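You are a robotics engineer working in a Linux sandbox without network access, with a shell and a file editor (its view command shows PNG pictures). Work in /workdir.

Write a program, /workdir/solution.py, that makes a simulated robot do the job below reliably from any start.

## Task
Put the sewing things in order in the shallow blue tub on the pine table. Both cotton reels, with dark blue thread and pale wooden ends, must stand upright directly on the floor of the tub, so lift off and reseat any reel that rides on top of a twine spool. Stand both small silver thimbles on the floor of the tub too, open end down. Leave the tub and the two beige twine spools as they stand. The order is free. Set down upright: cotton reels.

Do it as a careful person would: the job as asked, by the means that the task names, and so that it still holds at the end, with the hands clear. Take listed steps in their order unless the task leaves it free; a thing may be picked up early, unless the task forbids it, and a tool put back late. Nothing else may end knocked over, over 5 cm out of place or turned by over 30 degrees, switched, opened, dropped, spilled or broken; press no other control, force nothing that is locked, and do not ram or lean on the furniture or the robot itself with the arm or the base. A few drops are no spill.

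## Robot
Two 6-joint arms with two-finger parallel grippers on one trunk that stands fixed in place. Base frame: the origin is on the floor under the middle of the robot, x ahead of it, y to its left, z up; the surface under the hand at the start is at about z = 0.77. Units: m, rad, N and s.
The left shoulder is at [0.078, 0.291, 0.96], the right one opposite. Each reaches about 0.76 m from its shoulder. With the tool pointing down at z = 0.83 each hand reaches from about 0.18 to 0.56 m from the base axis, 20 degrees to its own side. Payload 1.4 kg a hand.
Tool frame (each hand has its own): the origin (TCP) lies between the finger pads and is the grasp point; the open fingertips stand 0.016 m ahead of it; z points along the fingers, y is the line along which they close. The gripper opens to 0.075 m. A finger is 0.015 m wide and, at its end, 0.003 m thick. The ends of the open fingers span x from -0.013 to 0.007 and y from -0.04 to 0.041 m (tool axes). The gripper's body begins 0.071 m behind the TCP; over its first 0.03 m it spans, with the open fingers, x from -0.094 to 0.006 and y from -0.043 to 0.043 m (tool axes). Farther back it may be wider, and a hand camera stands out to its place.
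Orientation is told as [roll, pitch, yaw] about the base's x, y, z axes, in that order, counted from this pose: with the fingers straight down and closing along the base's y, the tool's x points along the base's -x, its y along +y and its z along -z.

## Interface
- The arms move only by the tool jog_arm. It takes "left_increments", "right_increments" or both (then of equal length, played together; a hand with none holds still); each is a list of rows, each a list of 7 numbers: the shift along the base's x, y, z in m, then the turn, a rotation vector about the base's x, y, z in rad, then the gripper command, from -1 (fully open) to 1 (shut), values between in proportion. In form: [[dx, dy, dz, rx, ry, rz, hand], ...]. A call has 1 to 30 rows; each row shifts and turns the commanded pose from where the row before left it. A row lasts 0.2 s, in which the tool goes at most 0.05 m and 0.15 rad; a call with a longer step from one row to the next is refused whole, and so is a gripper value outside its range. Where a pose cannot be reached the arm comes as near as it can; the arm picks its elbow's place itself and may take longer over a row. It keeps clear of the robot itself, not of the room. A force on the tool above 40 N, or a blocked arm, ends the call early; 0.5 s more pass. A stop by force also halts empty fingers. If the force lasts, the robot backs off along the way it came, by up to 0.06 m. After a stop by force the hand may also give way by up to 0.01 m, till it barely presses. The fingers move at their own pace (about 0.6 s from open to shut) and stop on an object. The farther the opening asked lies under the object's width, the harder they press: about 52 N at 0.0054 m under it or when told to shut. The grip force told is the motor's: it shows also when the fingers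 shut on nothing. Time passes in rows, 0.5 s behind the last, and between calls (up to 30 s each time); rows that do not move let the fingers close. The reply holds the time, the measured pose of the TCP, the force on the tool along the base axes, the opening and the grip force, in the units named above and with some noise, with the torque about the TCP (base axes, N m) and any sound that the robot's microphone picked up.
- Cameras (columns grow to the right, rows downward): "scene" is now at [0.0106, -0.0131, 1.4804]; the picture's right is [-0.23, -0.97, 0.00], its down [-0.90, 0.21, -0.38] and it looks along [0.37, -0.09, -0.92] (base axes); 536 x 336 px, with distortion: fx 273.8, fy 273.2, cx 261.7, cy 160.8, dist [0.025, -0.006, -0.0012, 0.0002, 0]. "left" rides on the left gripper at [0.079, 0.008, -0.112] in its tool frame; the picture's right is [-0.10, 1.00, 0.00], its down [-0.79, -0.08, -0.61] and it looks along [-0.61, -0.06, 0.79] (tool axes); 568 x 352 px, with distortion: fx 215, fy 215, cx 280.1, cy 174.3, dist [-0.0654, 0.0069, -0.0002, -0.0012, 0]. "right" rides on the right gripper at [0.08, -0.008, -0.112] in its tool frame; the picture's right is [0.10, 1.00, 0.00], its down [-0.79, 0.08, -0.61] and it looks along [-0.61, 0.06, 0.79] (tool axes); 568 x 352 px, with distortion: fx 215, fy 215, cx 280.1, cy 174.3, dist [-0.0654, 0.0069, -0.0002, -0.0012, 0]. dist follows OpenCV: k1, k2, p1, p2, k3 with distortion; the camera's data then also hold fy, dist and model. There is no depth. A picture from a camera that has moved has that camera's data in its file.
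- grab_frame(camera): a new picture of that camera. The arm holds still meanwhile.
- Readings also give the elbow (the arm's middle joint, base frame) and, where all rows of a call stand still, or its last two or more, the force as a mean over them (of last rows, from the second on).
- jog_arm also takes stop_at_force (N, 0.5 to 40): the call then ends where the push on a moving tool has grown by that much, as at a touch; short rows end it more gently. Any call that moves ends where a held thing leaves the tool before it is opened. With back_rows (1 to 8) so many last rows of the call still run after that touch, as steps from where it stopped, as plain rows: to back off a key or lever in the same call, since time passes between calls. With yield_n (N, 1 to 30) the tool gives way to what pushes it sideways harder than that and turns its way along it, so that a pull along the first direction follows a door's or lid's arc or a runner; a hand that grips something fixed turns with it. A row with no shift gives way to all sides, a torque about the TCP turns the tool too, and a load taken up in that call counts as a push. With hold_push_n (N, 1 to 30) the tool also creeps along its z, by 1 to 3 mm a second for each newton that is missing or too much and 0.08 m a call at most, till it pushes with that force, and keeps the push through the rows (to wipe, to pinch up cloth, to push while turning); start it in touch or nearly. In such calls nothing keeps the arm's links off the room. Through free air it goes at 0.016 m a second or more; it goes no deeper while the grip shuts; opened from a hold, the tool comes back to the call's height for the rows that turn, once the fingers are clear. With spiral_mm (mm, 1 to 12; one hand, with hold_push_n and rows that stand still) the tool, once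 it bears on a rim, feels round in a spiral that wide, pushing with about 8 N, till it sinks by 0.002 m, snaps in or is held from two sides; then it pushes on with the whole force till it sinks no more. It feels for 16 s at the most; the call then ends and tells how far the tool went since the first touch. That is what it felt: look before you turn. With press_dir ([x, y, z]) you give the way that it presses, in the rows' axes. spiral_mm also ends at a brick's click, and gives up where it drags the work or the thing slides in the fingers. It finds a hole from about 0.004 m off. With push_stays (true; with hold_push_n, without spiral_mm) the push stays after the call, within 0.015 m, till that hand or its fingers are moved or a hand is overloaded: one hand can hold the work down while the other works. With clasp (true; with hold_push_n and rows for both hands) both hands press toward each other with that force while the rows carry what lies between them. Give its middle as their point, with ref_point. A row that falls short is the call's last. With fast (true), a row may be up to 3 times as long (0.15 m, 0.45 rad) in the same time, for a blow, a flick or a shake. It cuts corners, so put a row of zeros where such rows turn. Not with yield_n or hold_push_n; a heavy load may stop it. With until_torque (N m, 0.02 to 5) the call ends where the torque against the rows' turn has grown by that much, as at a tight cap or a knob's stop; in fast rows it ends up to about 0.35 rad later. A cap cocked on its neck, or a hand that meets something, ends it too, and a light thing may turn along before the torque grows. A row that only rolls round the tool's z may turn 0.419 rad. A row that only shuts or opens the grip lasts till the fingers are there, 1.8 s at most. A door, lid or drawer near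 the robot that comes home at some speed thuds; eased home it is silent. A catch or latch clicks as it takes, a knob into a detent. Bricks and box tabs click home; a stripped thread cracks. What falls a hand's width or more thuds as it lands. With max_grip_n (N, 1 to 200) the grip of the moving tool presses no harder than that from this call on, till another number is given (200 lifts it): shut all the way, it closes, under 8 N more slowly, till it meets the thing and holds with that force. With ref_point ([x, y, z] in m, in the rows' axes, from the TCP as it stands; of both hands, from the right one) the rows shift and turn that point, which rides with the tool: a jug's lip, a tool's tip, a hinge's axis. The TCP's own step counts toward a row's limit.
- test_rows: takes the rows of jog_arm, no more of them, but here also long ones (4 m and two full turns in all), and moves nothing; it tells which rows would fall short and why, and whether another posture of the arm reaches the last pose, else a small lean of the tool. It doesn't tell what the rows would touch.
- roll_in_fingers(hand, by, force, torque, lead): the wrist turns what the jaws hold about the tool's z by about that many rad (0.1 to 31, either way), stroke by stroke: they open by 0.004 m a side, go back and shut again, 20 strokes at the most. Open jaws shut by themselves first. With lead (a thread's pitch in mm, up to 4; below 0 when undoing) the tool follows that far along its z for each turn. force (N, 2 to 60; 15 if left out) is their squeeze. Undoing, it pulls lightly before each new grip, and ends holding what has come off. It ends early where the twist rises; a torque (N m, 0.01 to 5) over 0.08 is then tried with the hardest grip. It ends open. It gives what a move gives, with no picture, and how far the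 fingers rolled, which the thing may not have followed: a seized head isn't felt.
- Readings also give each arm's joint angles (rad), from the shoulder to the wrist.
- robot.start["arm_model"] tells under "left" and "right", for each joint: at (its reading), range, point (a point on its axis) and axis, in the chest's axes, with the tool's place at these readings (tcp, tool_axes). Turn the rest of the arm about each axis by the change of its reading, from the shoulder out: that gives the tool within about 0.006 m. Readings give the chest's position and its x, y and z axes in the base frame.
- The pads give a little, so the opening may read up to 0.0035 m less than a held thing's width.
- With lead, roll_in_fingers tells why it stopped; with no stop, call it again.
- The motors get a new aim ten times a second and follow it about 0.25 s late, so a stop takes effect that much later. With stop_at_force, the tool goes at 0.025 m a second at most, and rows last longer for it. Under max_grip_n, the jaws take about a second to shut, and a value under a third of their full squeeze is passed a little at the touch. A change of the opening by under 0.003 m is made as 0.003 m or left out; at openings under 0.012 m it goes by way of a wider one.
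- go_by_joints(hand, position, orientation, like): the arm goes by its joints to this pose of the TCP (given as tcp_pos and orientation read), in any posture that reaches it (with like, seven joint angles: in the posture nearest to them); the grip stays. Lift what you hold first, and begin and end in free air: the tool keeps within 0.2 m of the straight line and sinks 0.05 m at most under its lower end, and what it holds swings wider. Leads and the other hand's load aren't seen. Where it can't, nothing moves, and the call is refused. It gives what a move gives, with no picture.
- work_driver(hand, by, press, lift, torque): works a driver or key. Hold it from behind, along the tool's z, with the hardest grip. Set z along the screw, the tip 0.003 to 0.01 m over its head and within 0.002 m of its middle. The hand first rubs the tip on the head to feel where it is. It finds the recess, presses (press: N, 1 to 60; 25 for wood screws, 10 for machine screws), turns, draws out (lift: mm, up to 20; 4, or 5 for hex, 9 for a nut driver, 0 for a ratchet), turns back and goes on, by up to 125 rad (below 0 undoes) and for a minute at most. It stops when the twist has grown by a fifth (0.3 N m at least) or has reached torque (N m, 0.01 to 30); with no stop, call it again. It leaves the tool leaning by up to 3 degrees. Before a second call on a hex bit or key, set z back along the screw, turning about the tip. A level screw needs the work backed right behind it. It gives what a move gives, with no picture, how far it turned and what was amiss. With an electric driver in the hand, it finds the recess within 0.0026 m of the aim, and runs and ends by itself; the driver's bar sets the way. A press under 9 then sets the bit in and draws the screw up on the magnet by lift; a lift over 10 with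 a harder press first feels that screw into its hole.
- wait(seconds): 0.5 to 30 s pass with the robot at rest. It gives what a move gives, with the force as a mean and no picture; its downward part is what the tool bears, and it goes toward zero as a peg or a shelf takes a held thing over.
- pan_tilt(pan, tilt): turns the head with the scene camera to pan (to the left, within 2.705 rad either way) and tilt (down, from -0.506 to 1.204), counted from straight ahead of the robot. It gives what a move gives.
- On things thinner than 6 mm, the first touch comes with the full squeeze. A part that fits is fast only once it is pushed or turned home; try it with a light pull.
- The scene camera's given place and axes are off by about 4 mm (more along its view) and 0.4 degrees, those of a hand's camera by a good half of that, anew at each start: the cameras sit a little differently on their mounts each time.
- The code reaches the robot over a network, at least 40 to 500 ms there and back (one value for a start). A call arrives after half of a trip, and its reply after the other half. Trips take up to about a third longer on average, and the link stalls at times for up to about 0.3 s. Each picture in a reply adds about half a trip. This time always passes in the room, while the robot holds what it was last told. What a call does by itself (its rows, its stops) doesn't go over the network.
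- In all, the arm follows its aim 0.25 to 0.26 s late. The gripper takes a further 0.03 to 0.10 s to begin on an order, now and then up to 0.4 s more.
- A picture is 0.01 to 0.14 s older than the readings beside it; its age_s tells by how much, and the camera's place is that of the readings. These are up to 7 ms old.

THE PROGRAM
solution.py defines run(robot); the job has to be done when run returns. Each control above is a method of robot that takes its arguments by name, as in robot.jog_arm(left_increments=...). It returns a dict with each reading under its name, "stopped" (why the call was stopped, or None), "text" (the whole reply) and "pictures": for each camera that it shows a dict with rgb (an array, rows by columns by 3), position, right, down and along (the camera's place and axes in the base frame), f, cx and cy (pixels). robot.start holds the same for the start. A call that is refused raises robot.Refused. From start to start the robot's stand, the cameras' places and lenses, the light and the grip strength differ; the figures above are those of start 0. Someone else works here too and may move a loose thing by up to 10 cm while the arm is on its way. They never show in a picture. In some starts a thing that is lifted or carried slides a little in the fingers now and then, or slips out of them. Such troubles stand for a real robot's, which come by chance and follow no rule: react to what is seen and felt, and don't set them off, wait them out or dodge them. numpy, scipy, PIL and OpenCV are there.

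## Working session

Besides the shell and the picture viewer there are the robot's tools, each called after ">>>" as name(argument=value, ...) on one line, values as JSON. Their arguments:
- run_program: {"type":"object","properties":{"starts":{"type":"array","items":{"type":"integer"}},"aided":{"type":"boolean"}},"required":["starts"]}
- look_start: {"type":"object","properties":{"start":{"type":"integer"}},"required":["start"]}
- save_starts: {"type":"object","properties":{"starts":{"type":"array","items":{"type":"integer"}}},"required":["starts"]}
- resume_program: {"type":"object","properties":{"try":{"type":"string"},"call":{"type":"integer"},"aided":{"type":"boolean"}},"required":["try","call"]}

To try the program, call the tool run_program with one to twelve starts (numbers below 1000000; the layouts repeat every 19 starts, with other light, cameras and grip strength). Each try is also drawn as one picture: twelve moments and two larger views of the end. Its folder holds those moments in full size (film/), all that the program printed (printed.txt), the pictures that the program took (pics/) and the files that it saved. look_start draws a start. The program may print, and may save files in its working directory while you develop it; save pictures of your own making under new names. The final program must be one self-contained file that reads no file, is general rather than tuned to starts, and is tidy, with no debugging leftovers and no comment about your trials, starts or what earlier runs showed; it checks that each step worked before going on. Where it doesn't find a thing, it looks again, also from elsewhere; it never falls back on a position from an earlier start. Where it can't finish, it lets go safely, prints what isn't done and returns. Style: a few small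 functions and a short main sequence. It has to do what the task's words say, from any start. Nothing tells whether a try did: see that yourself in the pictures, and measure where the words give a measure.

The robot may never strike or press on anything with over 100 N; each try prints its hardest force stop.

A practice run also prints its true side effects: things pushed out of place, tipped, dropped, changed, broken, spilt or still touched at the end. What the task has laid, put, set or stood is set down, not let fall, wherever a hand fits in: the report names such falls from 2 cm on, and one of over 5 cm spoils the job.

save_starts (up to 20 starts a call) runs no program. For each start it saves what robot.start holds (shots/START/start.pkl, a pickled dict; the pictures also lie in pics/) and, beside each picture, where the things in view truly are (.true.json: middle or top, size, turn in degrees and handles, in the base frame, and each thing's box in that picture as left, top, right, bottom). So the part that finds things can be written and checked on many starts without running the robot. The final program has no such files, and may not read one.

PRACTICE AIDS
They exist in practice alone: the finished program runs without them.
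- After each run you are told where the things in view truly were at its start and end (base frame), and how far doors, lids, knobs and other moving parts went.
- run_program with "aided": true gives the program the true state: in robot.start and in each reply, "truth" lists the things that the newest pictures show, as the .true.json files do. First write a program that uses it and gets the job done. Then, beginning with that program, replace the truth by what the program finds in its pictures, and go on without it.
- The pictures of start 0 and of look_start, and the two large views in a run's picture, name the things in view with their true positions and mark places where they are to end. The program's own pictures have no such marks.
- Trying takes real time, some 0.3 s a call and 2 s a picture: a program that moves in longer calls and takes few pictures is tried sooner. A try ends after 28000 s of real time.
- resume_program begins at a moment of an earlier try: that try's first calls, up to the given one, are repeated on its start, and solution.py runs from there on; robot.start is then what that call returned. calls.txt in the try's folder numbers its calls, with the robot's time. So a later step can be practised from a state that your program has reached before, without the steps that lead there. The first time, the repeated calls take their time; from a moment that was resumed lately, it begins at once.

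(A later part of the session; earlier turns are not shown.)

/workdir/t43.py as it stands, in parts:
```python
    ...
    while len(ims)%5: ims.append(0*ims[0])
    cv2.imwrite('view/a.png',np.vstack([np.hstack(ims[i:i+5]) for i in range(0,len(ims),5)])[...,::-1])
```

>>> run_program(starts=[200,201,202,203,204,205,206,207,208,209,210,211], aided=false)

```text
start 200: the program ran to its end; ended at 408 s after 227 calls; force stops 0; side effects: none; picture: runs/023_start200/film.png
truly, at the start (base frame, m): cotton reel middle [0.468, -0.062, 0.826], turned 90.0 degrees; tablet tub top [0.5, -0.01, 0.774], turned 90.0 degrees; cotton reel middle [0.42, -0.17, 0.786], turned 90.0 degrees; thimble middle [0.44, 0.15, 0.781], turned 90.0 degrees; thimble middle [0.54, 0.15, 0.781], turned 90.0 degrees; tablet tub middle [0.5, -0.01, 0.785], turned 90.0 degrees; twine spool middle [0.468, -0.062, 0.792], turned 90.0 degrees; twine spool middle [0.532, -0.062, 0.792], turned 90.0 degrees
truly, at the end (base frame, m): cotton reel middle [0.474, -0.008, 0.79], turned 70.0 degrees; tablet tub top [0.5, -0.01, 0.774], turned 90.0 degrees; cotton reel middle [0.53, -0.008, 0.79], turned 80.0 degrees; thimble middle [0.478, 0.04, 0.785], turned 110.0 degrees; thimble middle [0.532, 0.039, 0.785], turned 94.0 degrees; twine spool middle [0.468, -0.062, 0.792], turned 90.0 degrees; twine spool middle [0.532, -0.062, 0.792], turned 90.0 degrees
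Trying again: the thimble is not seen where it was
Done.

start 201: the program ran to its end; ended at 440 s after 240 calls; force stops 0; side effects: none; picture: runs/023_start201/film.png
truly, at the start (base frame, m): cotton reel middle [0.418, -0.062, 0.826], turned 90.0 degrees; tablet tub top [0.45, -0.01, 0.774], turned 90.0 degrees; cotton reel middle [0.37, -0.17, 0.786], turned 90.0 degrees; thimble middle [0.39, 0.15, 0.781], turned 90.0 degrees; thimble middle [0.49, 0.15, 0.781], turned 90.0 degrees; twine spool middle [0.418, -0.062, 0.792], turned 90.0 degrees; tablet tub middle [0.45, -0.01, 0.785], turned 90.0 degrees; twine spool middle [0.482, -0.062, 0.792], turned 90.0 degrees
truly, at the end (base frame, m): cotton reel middle [0.425, -0.008, 0.79], turned 60.0 degrees; tablet tub top [0.45, -0.01, 0.774], turned 90.0 degrees; cotton reel middle [0.481, -0.01, 0.79], turned 64.0 degrees; thimble middle [0.422, 0.04, 0.785], turned 100.0 degrees; thimble middle [0.475, 0.041, 0.785], turned 100.0 degrees; twine spool middle [0.418, -0.062, 0.792], turned 90.0 degrees; twine spool middle [0.482, -0.062, 0.792], turned 90.0 degrees; tablet tub middle [0.45, -0.01, 0.785], turned 90.0 degrees
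Trying again: the cotton reel is not seen where it was
Done.

start 202: the program ran to its end; ended at 376 s after 197 calls; force stops 0; side effects: none; picture: runs/023_start202/film.png
truly, at the start (base frame, m): cotton reel middle [0.418, -0.012, 0.826], turned 90.0 degrees; tablet tub top [0.45, 0.04, 0.774], turned 90.0 degrees; cotton reel middle [0.37, -0.12, 0.786], turned 90.0 degrees; thimble middle [0.39, 0.2, 0.781], turned 90.0 degrees; thimble middle [0.49, 0.2, 0.781], turned 90.0 degrees; twine spool middle [0.418, -0.012, 0.792], turned 90.0 degrees; twine spool middle [0.482, -0.012, 0.792], turned 90.0 degrees; tablet tub middle [0.45, 0.04, 0.785], turned 90.0 degrees
truly, at the end (base frame, m): cotton reel middle [0.421, 0.043, 0.79], turned 111.0 degrees; tablet tub top [0.45, 0.04, 0.774], turned 90.0 degrees; cotton reel middle [0.481, 0.044, 0.79], turned 83.0 degrees; thimble middle [0.423, 0.092, 0.785], turned 90.0 degrees; thimble middle [0.479, 0.089, 0.785], turned 90.0 degrees; tablet tub middle [0.45, 0.04, 0.785], turned 90.0 degrees; twine spool middle [0.418, -0.012, 0.792], turned 90.0 degrees; twine spool middle [0.482, -0.012, 0.792], turned 90.0 degrees
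Done.

start 203: the program ran to its end; ended at 424 s after 198 calls; force stops 0; side effects: none; picture: runs/023_start203/film.png
truly, at the start (base frame, m): cotton reel middle [0.368, -0.062, 0.826], turned 90.0 degrees; tablet tub top [0.4, -0.01, 0.774], turned 90.0 degrees; cotton reel middle [0.32, -0.17, 0.786], turned 90.0 degrees; thimble middle [0.34, 0.15, 0.781], turned 90.0 degrees; thimble middle [0.44, 0.15, 0.781], turned 90.0 degrees; twine spool middle [0.368, -0.062, 0.792], turned 90.0 degrees; twine spool middle [0.432, -0.062, 0.792], turned 90.0 degrees; tablet tub middle [0.4, -0.01, 0.785], turned 90.0 degrees
truly, at the end (base frame, m): cotton reel middle [0.373, -0.012, 0.79], turned 100.0 degrees; tablet tub top [0.4, -0.01, 0.774], turned 90.0 degrees; cotton reel middle [0.426, 0.006, 0.79], turned 104.0 degrees; thimble middle [0.424, 0.037, 0.785], turned 8.0 degrees; thimble middle [0.375, 0.039, 0.785], turned 109.0 degrees; twine spool middle [0.368, -0.062, 0.792], turned 90.0 degrees; twine spool middle [0.432, -0.062, 0.792], turned 90.0 degrees; tablet tub middle [0.4, -0.01, 0.785], turned 90.0 degrees
Done.

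start 204: the program ran to its end; ended at 428 s after 237 calls; force stops 0; side effects: none; picture: runs/023_start204/film.png
truly, at the start (base frame, m): cotton reel middle [0.468, -0.062, 0.826], turned 90.0 degrees; tablet tub top [0.5, -0.01, 0.774], turned 90.0 degrees; cotton reel middle [0.42, -0.17, 0.786], turned 90.0 degrees; thimble middle [0.44, 0.15, 0.781], turned 90.0 degrees; thimble middle [0.54, 0.15, 0.781], turned 90.0 degrees; twine spool middle [0.468, -0.062, 0.792], turned 90.0 degrees; twine spool middle [0.532, -0.062, 0.792], turned 90.0 degrees; tablet tub middle [0.5, -0.01, 0.785], turned 90.0 degrees
truly, at the end (base frame, m): cotton reel middle [0.473, -0.01, 0.79], turned 70.0 degrees; tablet tub top [0.5, -0.01, 0.774], turned 90.0 degrees; cotton reel middle [0.536, -0.007, 0.79], turned 85.0 degrees; thimble middle [0.529, 0.041, 0.785], turned 108.0 degrees; thimble middle [0.474, 0.04, 0.785], turned 110.0 degrees; twine spool middle [0.468, -0.062, 0.792], turned 90.0 degrees; twine spool middle [0.532, -0.062, 0.792], turned 90.0 degrees
Trying again: the cotton reel is not seen where it was
Done.

start 205: the program ran to its end; ended at 417 s after 198 calls; force stops 0; side effects: none; picture: runs/023_start205/film.png
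truly, at the start (base frame, m): cotton reel middle [0.418, -0.062, 0.826], turned 90.0 degrees; tablet tub top [0.45, -0.01, 0.774], turned 90.0 degrees; cotton reel middle [0.37, -0.17, 0.786], turned 90.0 degrees; thimble middle [0.39, 0.15, 0.781], turned 90.0 degrees; thimble middle [0.49, 0.15, 0.781], turned 90.0 degrees; twine spool middle [0.418, -0.062, 0.792], turned 90.0 degrees; twine spool middle [0.482, -0.062, 0.792], turned 90.0 degrees; tablet tub middle [0.45, -0.01, 0.785], turned 90.0 degrees
truly, at the end (base frame, m): cotton reel middle [0.436, -0.008, 0.79], turned 90.0 degrees; tablet tub top [0.45, -0.01, 0.774], turned 90.0 degrees; cotton reel middle [0.475, -0.009, 0.79], turned 80.0 degrees; thimble middle [0.423, 0.039, 0.785], turned 110.0 degrees; thimble middle [0.479, 0.04, 0.785], turned 110.0 degrees; twine spool middle [0.418, -0.062, 0.792], turned 90.0 degrees; twine spool middle [0.482, -0.062, 0.792], turned 90.0 degrees; tablet tub middle [0.45, -0.01, 0.785], turned 90.0 degrees
Done.

start 206: the program ran to its end; ended at 343 s after 199 calls; force stops 0; side effects: none; picture: runs/023_start206/film.png
truly, at the start (base frame, m): cotton reel middle [0.468, -0.062, 0.826], turned 90.0 degrees; tablet tub top [0.5, -0.01, 0.774], turned 90.0 degrees; cotton reel middle [0.42, -0.17, 0.786], turned 90.0 degrees; thimble middle [0.44, 0.15, 0.781], turned 90.0 degrees; thimble middle [0.54, 0.15, 0.781], turned 90.0 degrees; tablet tub middle [0.5, -0.01, 0.785], turned 90.0 degrees; twine spool middle [0.468, -0.062, 0.792], turned 90.0 degrees; twine spool middle [0.532, -0.062, 0.792], turned 90.0 degrees
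truly, at the end (base frame, m): cotton reel middle [0.476, -0.008, 0.79], turned 71.0 degrees; tablet tub top [0.5, -0.01, 0.774], turned 90.0 degrees; cotton reel middle [0.529, -0.008, 0.79], turned 80.0 degrees; thimble middle [0.529, 0.04, 0.785], turned 111.0 degrees; thimble middle [0.471, 0.039, 0.785], turned 110.0 degrees; twine spool middle [0.468, -0.062, 0.792], turned 90.0 degrees; twine spool middle [0.532, -0.062, 0.792], turned 90.0 degrees
Done.

start 207: the program ran to its end; ended at 340 s after 198 calls; force stops 0; side effects: none; picture: runs/023_start207/film.png
truly, at the start (base frame, m): cotton reel middle [0.418, -0.062, 0.826], turned 90.0 degrees; tablet tub top [0.45, -0.01, 0.774], turned 90.0 degrees; cotton reel middle [0.37, -0.17, 0.786], turned 90.0 degrees; thimble middle [0.39, 0.15, 0.781], turned 90.0 degrees; thimble middle [0.49, 0.15, 0.781], turned 90.0 degrees; twine spool middle [0.418, -0.062, 0.792], turned 90.0 degrees; twine spool middle [0.482, -0.062, 0.792], turned 90.0 degrees; tablet tub middle [0.45, -0.01, 0.785], turned 90.0 degrees
truly, at the end (base frame, m): cotton reel middle [0.42, -0.01, 0.79], turned 60.0 degrees; tablet tub top [0.45, -0.01, 0.774], turned 90.0 degrees; cotton reel middle [0.48, -0.009, 0.79], turned 80.0 degrees; thimble middle [0.423, 0.039, 0.785], turned 110.0 degrees; thimble middle [0.477, 0.039, 0.785], turned 110.0 degrees; twine spool middle [0.418, -0.062, 0.792], turned 90.0 degrees; twine spool middle [0.482, -0.062, 0.792], turned 90.0 degrees; tablet tub middle [0.45, -0.01, 0.785], turned 90.0 degrees
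Done.

start 208: the program ran to its end; ended at 381 s after 199 calls; force stops 0; side effects: none; picture: runs/023_start208/film.png
truly, at the start (base frame, m): cotton reel middle [0.418, -0.062, 0.826], turned 90.0 degrees; tablet tub top [0.45, -0.01, 0.774], turned 90.0 degrees; cotton reel middle [0.37, -0.17, 0.786], turned 90.0 degrees; thimble middle [0.39, 0.15, 0.781], turned 90.0 degrees; thimble middle [0.49, 0.15, 0.781], turned 90.0 degrees; twine spool middle [0.418, -0.062, 0.792], turned 90.0 degrees; tablet tub middle [0.45, -0.01, 0.785], turned 90.0 degrees; twine spool middle [0.482, -0.062, 0.792], turned 90.0 degrees
truly, at the end (base frame, m): cotton reel middle [0.42, -0.011, 0.79], turned 59.0 degrees; tablet tub top [0.45, -0.01, 0.774], turned 90.0 degrees; cotton reel middle [0.477, -0.009, 0.79], turned 80.0 degrees; thimble middle [0.423, 0.04, 0.785], turned 109.0 degrees; thimble middle [0.478, 0.039, 0.785], turned 110.0 degrees; twine spool middle [0.418, -0.062, 0.792], turned 90.0 degrees; twine spool middle [0.482, -0.062, 0.792], turned 90.0 degrees; tablet tub middle [0.45, -0.01, 0.785], turned 90.0 degrees
Done.

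start 209: the program ran to its end; ended at 413 s after 220 calls; force stops 0; side effects: none; picture: runs/023_start209/film.png
truly, at the start (base frame, m): cotton reel middle [0.418, -0.012, 0.826], turned 90.0 degrees; tablet tub top [0.45, 0.04, 0.774], turned 90.0 degrees; cotton reel middle [0.37, -0.12, 0.786], turned 90.0 degrees; thimble middle [0.39, 0.2, 0.781], turned 90.0 degrees; thimble middle [0.49, 0.2, 0.781], turned 90.0 degrees; twine spool middle [0.418, -0.012, 0.792], turned 90.0 degrees; twine spool middle [0.482, -0.012, 0.792], turned 90.0 degrees; tablet tub middle [0.45, 0.04, 0.785], turned 90.0 degrees
truly, at the end (base frame, m): cotton reel middle [0.422, 0.041, 0.79], turned 110.0 degrees; tablet tub top [0.45, 0.04, 0.774], turned 90.0 degrees; cotton reel middle [0.479, 0.041, 0.79], turned 80.0 degrees; thimble middle [0.423, 0.088, 0.785], turned 100.0 degrees; thimble middle [0.479, 0.088, 0.785], turned 100.0 degrees; tablet tub middle [0.45, 0.04, 0.785], turned 90.0 degrees; twine spool middle [0.418, -0.012, 0.792], turned 90.0 degrees; twine spool middle [0.482, -0.012, 0.792], turned 90.0 degrees
Trying again: the thimble is not seen where it was
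Done.

start 210: the program ran to its end; ended at 355 s after 198 calls; force stops 0; side effects: none; picture: runs/023_start210/film.png
truly, at the start (base frame, m): cotton reel middle [0.368, -0.062, 0.826], turned 90.0 degrees; tablet tub top [0.4, -0.01, 0.774], turned 90.0 degrees; cotton reel middle [0.32, -0.17, 0.786], turned 90.0 degrees; thimble middle [0.34, 0.15, 0.781], turned 90.0 degrees; thimble middle [0.44, 0.15, 0.781], turned 90.0 degrees; twine spool middle [0.368, -0.062, 0.792], turned 90.0 degrees; twine spool middle [0.432, -0.062, 0.792], turned 90.0 degrees; tablet tub middle [0.4, -0.01, 0.785], turned 90.0 degrees
truly, at the end (base frame, m): cotton reel middle [0.373, -0.009, 0.79], turned 100.0 degrees; tablet tub top [0.4, -0.01, 0.774], turned 90.0 degrees; cotton reel middle [0.428, 0.004, 0.79], turned 90.0 degrees; thimble middle [0.429, 0.036, 0.785], turned 20.0 degrees; thimble middle [0.372, 0.041, 0.785], turned 110.0 degrees; twine spool middle [0.368, -0.062, 0.792], turned 90.0 degrees; twine spool middle [0.432, -0.062, 0.792], turned 90.0 degrees; tablet tub middle [0.4, -0.01, 0.785], turned 90.0 degrees
Done.

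start 211: the program ran to its end; ended at 361 s after 200 calls; force stops 0; side effects: none; picture: runs/023_start211/film.png
truly, at the start (base frame, m): cotton reel middle [0.468, -0.062, 0.826], turned 90.0 degrees; tablet tub top [0.5, -0.01, 0.774], turned 90.0 degrees; cotton reel middle [0.42, -0.17, 0.786], turned 90.0 degrees; thimble middle [0.44, 0.15, 0.781], turned 90.0 degrees; thimble middle [0.54, 0.15, 0.781], turned 90.0 degrees; twine spool middle [0.468, -0.062, 0.792], turned 90.0 degrees; tablet tub middle [0.5, -0.01, 0.785], turned 90.0 degrees; twine spool middle [0.532, -0.062, 0.792], turned 90.0 degrees
truly, at the end (base frame, m): cotton reel middle [0.474, -0.009, 0.79], turned 70.0 degrees; tablet tub top [0.5, -0.01, 0.774], turned 90.0 degrees; cotton reel middle [0.531, -0.008, 0.79], turned 81.0 degrees; thimble middle [0.531, 0.037, 0.785], turned 100.0 degrees; thimble middle [0.475, 0.039, 0.785], turned 110.0 degrees; twine spool middle [0.468, -0.062, 0.792], turned 90.0 degrees; twine spool middle [0.532, -0.062, 0.792], turned 90.0 degrees
Done.
```

View /workdir/runs/023_start205/film.png

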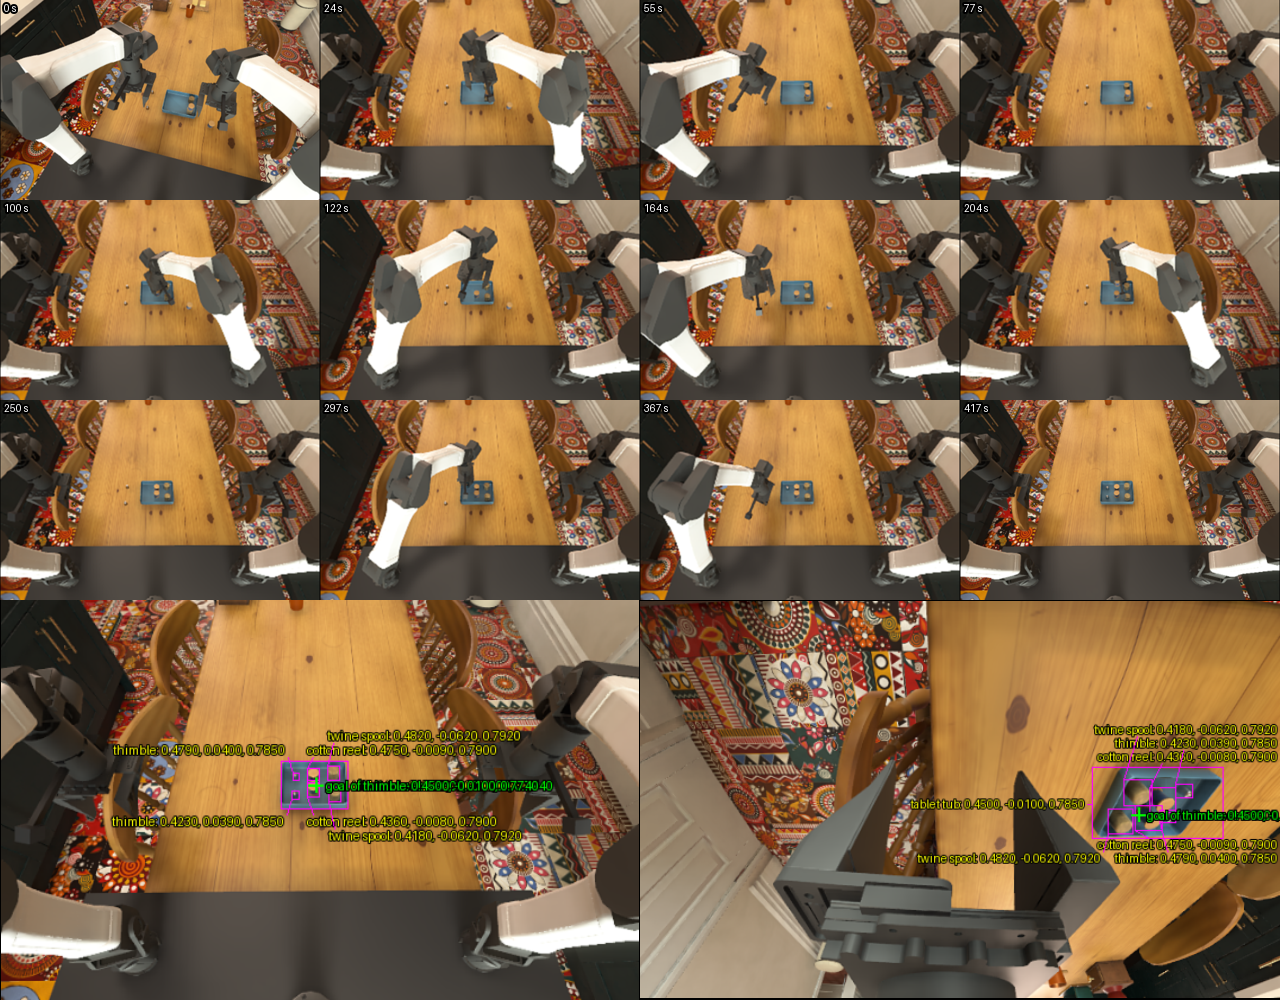

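```bash
cd /workdir && python3 - <<'EOF'
import glob,cv2,numpy as np,os
rows=[]
for s in (200,201,204,209):
    fs=sorted(glob.glob(f'runs/023_start{s}/pics/*scene*.png'))
    print(s,[os.path.basename(f) for f in fs])
    ims=[]
    for f in fs[-6:]:
        im=cv2.imread(f); h,w=im.shape[:2]
        im=cv2.resize(im[h//2-60:h//2+60,w//2-105:w//2+95],None,fx=1.5,fy=1.5,interpolation=cv2.INTER_CUBIC)
        cv2.putText(im,f'{s} '+os.path.basename(f)[:3],(3,14),0,.5,(0,0,0),1); ims.append(im)
    while len(ims)<6: ims.append(0*ims[0])
    rows.append(np.hstack(ims))
cv2.imwrite('view/a.png',np.vstack(rows))
EOF
```

```text
200 ['000_scene.png', '005_scene.png', '068_scene.png', '129_scene.png', '162_scene.png', '211_scene.png', '252_scene.png']
201 ['000_scene.png', '005_scene.png', '068_scene.png', '112_scene.png', '170_scene.png', '225_scene.png', '266_scene.png']
204 ['000_scene.png', '005_scene.png', '070_scene.png', '114_scene.png', '174_scene.png', '222_scene.png', '263_scene.png']
209 ['000_scene.png', '005_scene.png', '068_scene.png', '129_scene.png', '178_scene.png', '203_scene.png', '244_scene.png']
```

View /workdir/view/a.png

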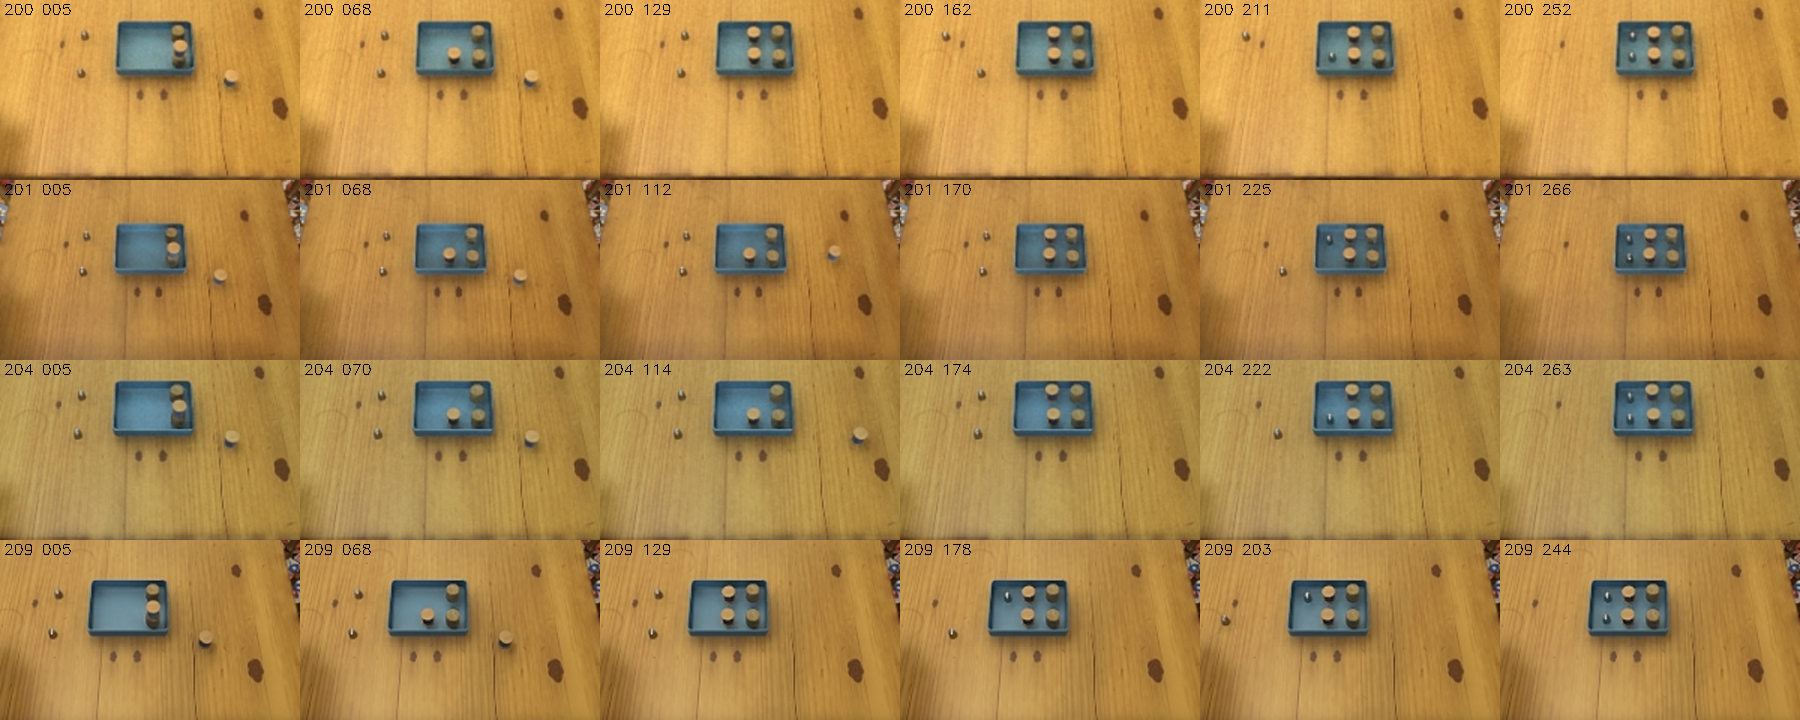

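>>> run_program(starts=[312,437,558,671,794,815,936,1057,2178,3299,4410,5531], aided=false)

```text
start 312: the program ran to its end; ended at 423 s after 197 calls; force stops 0; side effects: none; picture: runs/024_start312/film.png
truly, at the start (base frame, m): cotton reel middle [0.418, -0.012, 0.826], turned 90.0 degrees; tablet tub top [0.45, 0.04, 0.774], turned 90.0 degrees; cotton reel middle [0.37, -0.12, 0.786], turned 90.0 degrees; thimble middle [0.39, 0.2, 0.781], turned 90.0 degrees; thimble middle [0.49, 0.2, 0.781], turned 90.0 degrees; tablet tub middle [0.45, 0.04, 0.785], turned 90.0 degrees; twine spool middle [0.418, -0.012, 0.792], turned 90.0 degrees; twine spool middle [0.482, -0.012, 0.792], turned 90.0 degrees
truly, at the end (base frame, m): cotton reel middle [0.422, 0.041, 0.79], turned 110.0 degrees; tablet tub top [0.45, 0.04, 0.774], turned 90.0 degrees; cotton reel middle [0.48, 0.042, 0.79], turned 81.0 degrees; thimble middle [0.422, 0.09, 0.785], turned 100.0 degrees; thimble middle [0.478, 0.09, 0.785], turned 90.0 degrees; tablet tub middle [0.45, 0.04, 0.785], turned 90.0 degrees; twine spool middle [0.418, -0.012, 0.792], turned 90.0 degrees; twine spool middle [0.482, -0.012, 0.792], turned 90.0 degrees
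Done.

start 437: the program ran to its end; ended at 368 s after 199 calls; force stops 0; side effects: none; picture: runs/024_start437/film.png
truly, at the start (base frame, m): cotton reel middle [0.418, -0.012, 0.826], turned 90.0 degrees; tablet tub top [0.45, 0.04, 0.774], turned 90.0 degrees; cotton reel middle [0.37, -0.12, 0.786], turned 90.0 degrees; thimble middle [0.39, 0.2, 0.781], turned 90.0 degrees; thimble middle [0.49, 0.2, 0.781], turned 90.0 degrees; twine spool middle [0.418, -0.012, 0.792], turned 90.0 degrees; twine spool middle [0.482, -0.012, 0.792], turned 90.0 degrees; tablet tub middle [0.45, 0.04, 0.785], turned 90.0 degrees
truly, at the end (base frame, m): cotton reel middle [0.422, 0.042, 0.79], turned 111.0 degrees; tablet tub top [0.45, 0.04, 0.774], turned 90.0 degrees; cotton reel middle [0.478, 0.042, 0.79], turned 80.0 degrees; thimble middle [0.422, 0.089, 0.785], turned 100.0 degrees; thimble middle [0.479, 0.089, 0.785], turned 100.0 degrees; tablet tub middle [0.45, 0.04, 0.785], turned 90.0 degrees; twine spool middle [0.418, -0.012, 0.792], turned 90.0 degrees; twine spool middle [0.482, -0.012, 0.792], turned 90.0 degrees
Done.

start 558: the program ran to its end; ended at 400 s after 228 calls; force stops 0; side effects: none; picture: runs/024_start558/film.png
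truly, at the start (base frame, m): cotton reel middle [0.418, -0.062, 0.826], turned 90.0 degrees; tablet tub top [0.45, -0.01, 0.774], turned 90.0 degrees; cotton reel middle [0.37, -0.17, 0.786], turned 90.0 degrees; thimble middle [0.39, 0.15, 0.781], turned 90.0 degrees; thimble middle [0.49, 0.15, 0.781], turned 90.0 degrees; tablet tub middle [0.45, -0.01, 0.785], turned 90.0 degrees; twine spool middle [0.418, -0.062, 0.792], turned 90.0 degrees; twine spool middle [0.482, -0.062, 0.792], turned 90.0 degrees
truly, at the end (base frame, m): cotton reel middle [0.421, -0.01, 0.79], turned 71.0 degrees; tablet tub top [0.45, -0.01, 0.774], turned 90.0 degrees; cotton reel middle [0.474, -0.009, 0.79], turned 79.0 degrees; thimble middle [0.428, 0.037, 0.785], turned 110.0 degrees; thimble middle [0.478, 0.04, 0.785], turned 110.0 degrees; twine spool middle [0.418, -0.062, 0.792], turned 90.0 degrees; twine spool middle [0.482, -0.062, 0.792], turned 90.0 degrees; tablet tub middle [0.45, -0.01, 0.785], turned 90.0 degrees
Done.

start 671: the program ran to its end; ended at 362 s after 199 calls; force stops 0; side effects: none; picture: runs/024_start671/film.png
truly, at the start (base frame, m): cotton reel middle [0.468, -0.062, 0.826], turned 90.0 degrees; tablet tub top [0.5, -0.01, 0.774], turned 90.0 degrees; cotton reel middle [0.42, -0.17, 0.786], turned 90.0 degrees; thimble middle [0.44, 0.15, 0.781], turned 90.0 degrees; thimble middle [0.54, 0.15, 0.781], turned 90.0 degrees; tablet tub middle [0.5, -0.01, 0.785], turned 90.0 degrees; twine spool middle [0.468, -0.062, 0.792], turned 90.0 degrees; twine spool middle [0.532, -0.062, 0.792], turned 90.0 degrees
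truly, at the end (base frame, m): cotton reel middle [0.473, -0.01, 0.79], turned 70.0 degrees; tablet tub top [0.5, -0.01, 0.774], turned 90.0 degrees; cotton reel middle [0.529, -0.009, 0.79], turned 80.0 degrees; thimble middle [0.529, 0.038, 0.785], turned 110.0 degrees; thimble middle [0.472, 0.04, 0.785], turned 100.0 degrees; twine spool middle [0.468, -0.062, 0.792], turned 90.0 degrees; twine spool middle [0.532, -0.062, 0.792], turned 90.0 degrees
Done.

start 794: the program ran to its end; ended at 381 s after 198 calls; force stops 0; side effects: none; picture: runs/024_start794/film.png
truly, at the start (base frame, m): cotton reel middle [0.418, -0.062, 0.826], turned 90.0 degrees; tablet tub top [0.45, -0.01, 0.774], turned 90.0 degrees; cotton reel middle [0.37, -0.17, 0.786], turned 90.0 degrees; thimble middle [0.39, 0.15, 0.781], turned 90.0 degrees; thimble middle [0.49, 0.15, 0.781], turned 90.0 degrees; twine spool middle [0.418, -0.062, 0.792], turned 90.0 degrees; twine spool middle [0.482, -0.062, 0.792], turned 90.0 degrees; tablet tub middle [0.45, -0.01, 0.785], turned 90.0 degrees
truly, at the end (base frame, m): cotton reel middle [0.422, -0.01, 0.79], turned 60.0 degrees; tablet tub top [0.45, -0.01, 0.774], turned 90.0 degrees; cotton reel middle [0.461, -0.009, 0.79], turned 90.0 degrees; thimble middle [0.423, 0.039, 0.785], turned 110.0 degrees; thimble middle [0.478, 0.04, 0.785], turned 110.0 degrees; twine spool middle [0.418, -0.062, 0.792], turned 90.0 degrees; twine spool middle [0.482, -0.062, 0.792], turned 90.0 degrees; tablet tub middle [0.45, -0.01, 0.785], turned 90.0 degrees
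Done.

start 815: the program ran to its end; ended at 374 s after 198 calls; force stops 0; side effects: none; picture: runs/024_start815/film.png
truly, at the start (base frame, m): cotton reel middle [0.418, -0.062, 0.826], turned 90.0 degrees; tablet tub top [0.45, -0.01, 0.774], turned 90.0 degrees; cotton reel middle [0.37, -0.17, 0.786], turned 90.0 degrees; thimble middle [0.39, 0.15, 0.781], turned 90.0 degrees; thimble middle [0.49, 0.15, 0.781], turned 90.0 degrees; twine spool middle [0.418, -0.062, 0.792], turned 90.0 degrees; twine spool middle [0.482, -0.062, 0.792], turned 90.0 degrees; tablet tub middle [0.45, -0.01, 0.785], turned 90.0 degrees
truly, at the end (base frame, m): cotton reel middle [0.421, 0.003, 0.79], turned 90.0 degrees; tablet tub top [0.45, -0.01, 0.774], turned 90.0 degrees; cotton reel middle [0.479, -0.008, 0.79], turned 80.0 degrees; thimble middle [0.421, 0.04, 0.785], turned 10.0 degrees; thimble middle [0.479, 0.041, 0.785], turned 110.0 degrees; twine spool middle [0.418, -0.062, 0.792], turned 90.0 degrees; twine spool middle [0.482, -0.062, 0.792], turned 90.0 degrees; tablet tub middle [0.45, -0.01, 0.785], turned 90.0 degrees
Done.

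start 936: the program ran to its end; ended at 363 s after 198 calls; force stops 0; side effects: none; picture: runs/024_start936/film.png
truly, at the start (base frame, m): cotton reel middle [0.368, -0.062, 0.826], turned 90.0 degrees; tablet tub top [0.4, -0.01, 0.774], turned 90.0 degrees; cotton reel middle [0.32, -0.17, 0.786], turned 90.0 degrees; thimble middle [0.34, 0.15, 0.781], turned 90.0 degrees; thimble middle [0.44, 0.15, 0.781], turned 90.0 degrees; twine spool middle [0.368, -0.062, 0.792], turned 90.0 degrees; tablet tub middle [0.4, -0.01, 0.785], turned 90.0 degrees; twine spool middle [0.432, -0.062, 0.792], turned 90.0 degrees
truly, at the end (base frame, m): cotton reel middle [0.374, -0.01, 0.79], turned 100.0 degrees; tablet tub top [0.4, -0.01, 0.774], turned 90.0 degrees; cotton reel middle [0.429, -0.01, 0.79], turned 60.0 degrees; thimble middle [0.372, 0.04, 0.785], turned 109.0 degrees; thimble middle [0.43, 0.04, 0.785], turned 100.0 degrees; twine spool middle [0.368, -0.062, 0.792], turned 90.0 degrees; twine spool middle [0.432, -0.062, 0.792], turned 90.0 degrees; tablet tub middle [0.4, -0.01, 0.785], turned 90.0 degrees
Done.

start 1057: the program ran to its end; ended at 422 s after 227 calls; force stops 0; side effects: none; picture: runs/024_start1057/film.png
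truly, at the start (base frame, m): cotton reel middle [0.418, -0.012, 0.826], turned 90.0 degrees; tablet tub top [0.45, 0.04, 0.774], turned 90.0 degrees; cotton reel middle [0.37, -0.12, 0.786], turned 90.0 degrees; thimble middle [0.39, 0.2, 0.781], turned 90.0 degrees; thimble middle [0.49, 0.2, 0.781], turned 90.0 degrees; twine spool middle [0.418, -0.012, 0.792], turned 90.0 degrees; twine spool middle [0.482, -0.012, 0.792], turned 90.0 degrees; tablet tub middle [0.45, 0.04, 0.785], turned 90.0 degrees
truly, at the end (base frame, m): cotton reel middle [0.424, 0.043, 0.79], turned 109.0 degrees; tablet tub top [0.45, 0.04, 0.774], turned 90.0 degrees; cotton reel middle [0.482, 0.041, 0.79], turned 80.0 degrees; thimble middle [0.424, 0.091, 0.785], turned 110.0 degrees; thimble middle [0.479, 0.089, 0.785], turned 106.0 degrees; tablet tub middle [0.45, 0.04, 0.785], turned 90.0 degrees; twine spool middle [0.418, -0.012, 0.792], turned 90.0 degrees; twine spool middle [0.482, -0.012, 0.792], turned 90.0 degrees
Trying again: the thimble is not seen where it was
Done.

start 2178: the program ran to its end; ended at 399 s after 197 calls; force stops 0; side effects: none; picture: runs/024_start2178/film.png
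truly, at the start (base frame, m): cotton reel middle [0.418, -0.012, 0.826], turned 90.0 degrees; tablet tub top [0.45, 0.04, 0.774], turned 90.0 degrees; cotton reel middle [0.37, -0.12, 0.786], turned 90.0 degrees; thimble middle [0.39, 0.2, 0.781], turned 90.0 degrees; thimble middle [0.49, 0.2, 0.781], turned 90.0 degrees; tablet tub middle [0.45, 0.04, 0.785], turned 90.0 degrees; twine spool middle [0.418, -0.012, 0.792], turned 90.0 degrees; twine spool middle [0.482, -0.012, 0.792], turned 90.0 degrees
truly, at the end (base frame, m): cotton reel middle [0.424, 0.042, 0.79], turned 110.0 degrees; tablet tub top [0.45, 0.04, 0.774], turned 90.0 degrees; cotton reel middle [0.484, 0.04, 0.79], turned 81.0 degrees; thimble middle [0.425, 0.088, 0.785], turned 100.0 degrees; thimble middle [0.48, 0.09, 0.785], turned 91.0 degrees; tablet tub middle [0.45, 0.04, 0.785], turned 90.0 degrees; twine spool middle [0.418, -0.012, 0.792], turned 90.0 degrees; twine spool middle [0.482, -0.012, 0.792], turned 90.0 degrees
Done.

start 3299: the program ran to its end; ended at 387 s after 198 calls; force stops 0; side effects: none; picture: runs/024_start3299/film.png
truly, at the start (base frame, m): cotton reel middle [0.418, -0.012, 0.826], turned 90.0 degrees; tablet tub top [0.45, 0.04, 0.774], turned 90.0 degrees; cotton reel middle [0.37, -0.12, 0.786], turned 90.0 degrees; thimble middle [0.39, 0.2, 0.781], turned 90.0 degrees; thimble middle [0.49, 0.2, 0.781], turned 90.0 degrees; twine spool middle [0.418, -0.012, 0.792], turned 90.0 degrees; twine spool middle [0.482, -0.012, 0.792], turned 90.0 degrees; tablet tub middle [0.45, 0.04, 0.785], turned 90.0 degrees
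truly, at the end (base frame, m): cotton reel middle [0.424, 0.043, 0.79], turned 110.0 degrees; tablet tub top [0.45, 0.04, 0.774], turned 90.0 degrees; cotton reel middle [0.484, 0.043, 0.79], turned 90.0 degrees; thimble middle [0.424, 0.09, 0.785], turned 101.0 degrees; thimble middle [0.477, 0.09, 0.785], turned 90.0 degrees; tablet tub middle [0.45, 0.04, 0.785], turned 90.0 degrees; twine spool middle [0.418, -0.012, 0.792], turned 90.0 degrees; twine spool middle [0.482, -0.012, 0.792], turned 90.0 degrees
Done.

start 4410: the program ran to its end; ended at 415 s after 222 calls; force stops 0; side effects: none; picture: runs/024_start4410/film.png
truly, at the start (base frame, m): cotton reel middle [0.468, -0.062, 0.826], turned 90.0 degrees; tablet tub top [0.5, -0.01, 0.774], turned 90.0 degrees; cotton reel middle [0.42, -0.17, 0.786], turned 90.0 degrees; thimble middle [0.44, 0.15, 0.781], turned 90.0 degrees; thimble middle [0.54, 0.15, 0.781], turned 90.0 degrees; tablet tub middle [0.5, -0.01, 0.785], turned 90.0 degrees; twine spool middle [0.468, -0.062, 0.792], turned 90.0 degrees; twine spool middle [0.532, -0.062, 0.792], turned 90.0 degrees
truly, at the end (base frame, m): cotton reel middle [0.472, -0.007, 0.79], turned 71.0 degrees; tablet tub top [0.5, -0.01, 0.774], turned 90.0 degrees; cotton reel middle [0.53, -0.008, 0.79], turned 81.0 degrees; thimble middle [0.531, 0.04, 0.785], turned 108.0 degrees; thimble middle [0.474, 0.039, 0.785], turned 110.0 degrees; twine spool middle [0.468, -0.062, 0.792], turned 90.0 degrees; twine spool middle [0.532, -0.062, 0.792], turned 90.0 degrees
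Trying again: the thimble is not seen where it was
Done.

start 5531: the program ran to its end; ended at 356 s after 200 calls; force stops 0; side effects: none; picture: runs/024_start5531/film.png
truly, at the start (base frame, m): cotton reel middle [0.468, -0.062, 0.826], turned 90.0 degrees; tablet tub top [0.5, -0.01, 0.774], turned 90.0 degrees; cotton reel middle [0.42, -0.17, 0.786], turned 90.0 degrees; thimble middle [0.44, 0.15, 0.781], turned 90.0 degrees; thimble middle [0.54, 0.15, 0.781], turned 90.0 degrees; twine spool middle [0.468, -0.062, 0.792], turned 90.0 degrees; twine spool middle [0.532, -0.062, 0.792], turned 90.0 degrees; tablet tub middle [0.5, -0.01, 0.785], turned 90.0 degrees
truly, at the end (base frame, m): cotton reel middle [0.47, -0.01, 0.79], turned 70.0 degrees; tablet tub top [0.5, -0.01, 0.774], turned 90.0 degrees; cotton reel middle [0.531, -0.008, 0.79], turned 81.0 degrees; thimble middle [0.532, 0.037, 0.785], turned 110.0 degrees; thimble middle [0.474, 0.038, 0.785], turned 91.0 degrees; twine spool middle [0.468, -0.062, 0.792], turned 90.0 degrees; twine spool middle [0.532, -0.062, 0.792], turned 90.0 degrees
Done.
```

```bash
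cd /workdir && python3 - <<'EOF'
import glob,cv2,numpy as np,os
rows=[]
for s in (558,1057,4410):
    fs=sorted(glob.glob(f'runs/024_start{s}/pics/*scene*.png'))
    print(s,[os.path.basename(f) for f in fs])
    ims=[]
    for f in fs[1:][-6:]:
        im=cv2.imread(f); h,w=im.shape[:2]
        im=cv2.resize(im[h//2-60:h//2+60,w//2-115:w//2+85],None,fx=1.5,fy=1.5,interpolation=cv2.INTER_CUBIC)
        cv2.putText(im,f'{s} '+os.path.basename(f)[:3],(3,14),0,.5,(0,0,0),1); ims.append(im)
    while len(ims)<6: ims.append(0*ims[0])
    rows.append(np.hstack(ims))
cv2.imwrite('view/a.png',np.vstack(rows))
EOF
grep -n "pan_tilt" runs/024_start558/calls.txt | cut -c1-100; grep -n "pan_tilt" runs/024_start794/calls.txt | cut -c1-100; md5sum solution.py runs/024_start558/solution.py
```

```text
558 ['000_scene.png', '005_scene.png', '076_scene.png', '143_scene.png', '198_scene.png', '246_scene.png']
1057 ['000_scene.png', '005_scene.png', '069_scene.png', '130_scene.png', '163_scene.png', '212_scene.png', '253_scene.png']
4410 ['000_scene.png', '005_scene.png', '069_scene.png', '130_scene.png', '181_scene.png', '206_scene.png', '247_scene.png']
3:3 5.2 s pan_tilt
60:60 103.4 s pan_tilt
117:117 204.3 s pan_tilt
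167:167 289.4 s pan_tilt
211:211 365.3 s pan_tilt
3:3 6.3 s pan_tilt
54:54 102.8 s pan_tilt
105:105 200.8 s pan_tilt
149:149 282.8 s pan_tilt
187:187 354.2 s pan_tilt
c30c7cef93c73184186eb7d50fec64e1  solution.py
c30c7cef93c73184186eb7d50fec64e1  runs/024_start558/solution.py
```

View /workdir/view/a.png

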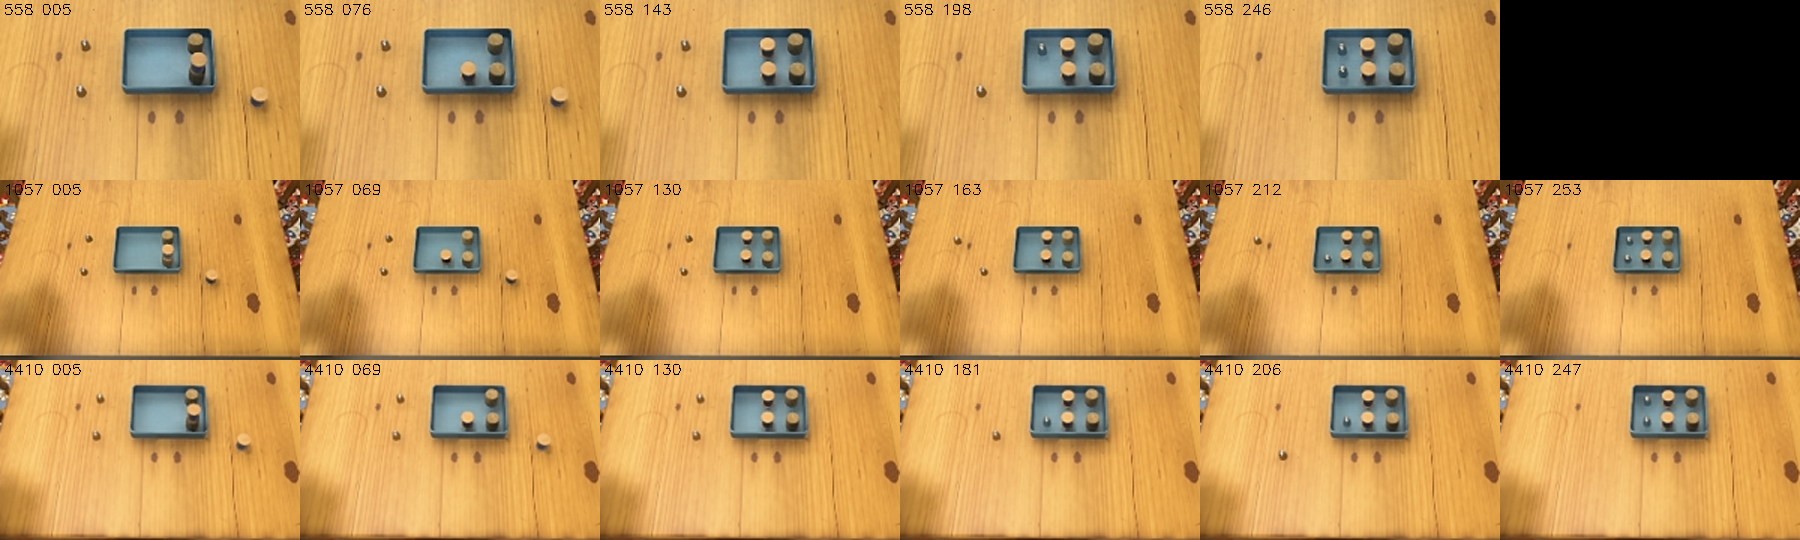

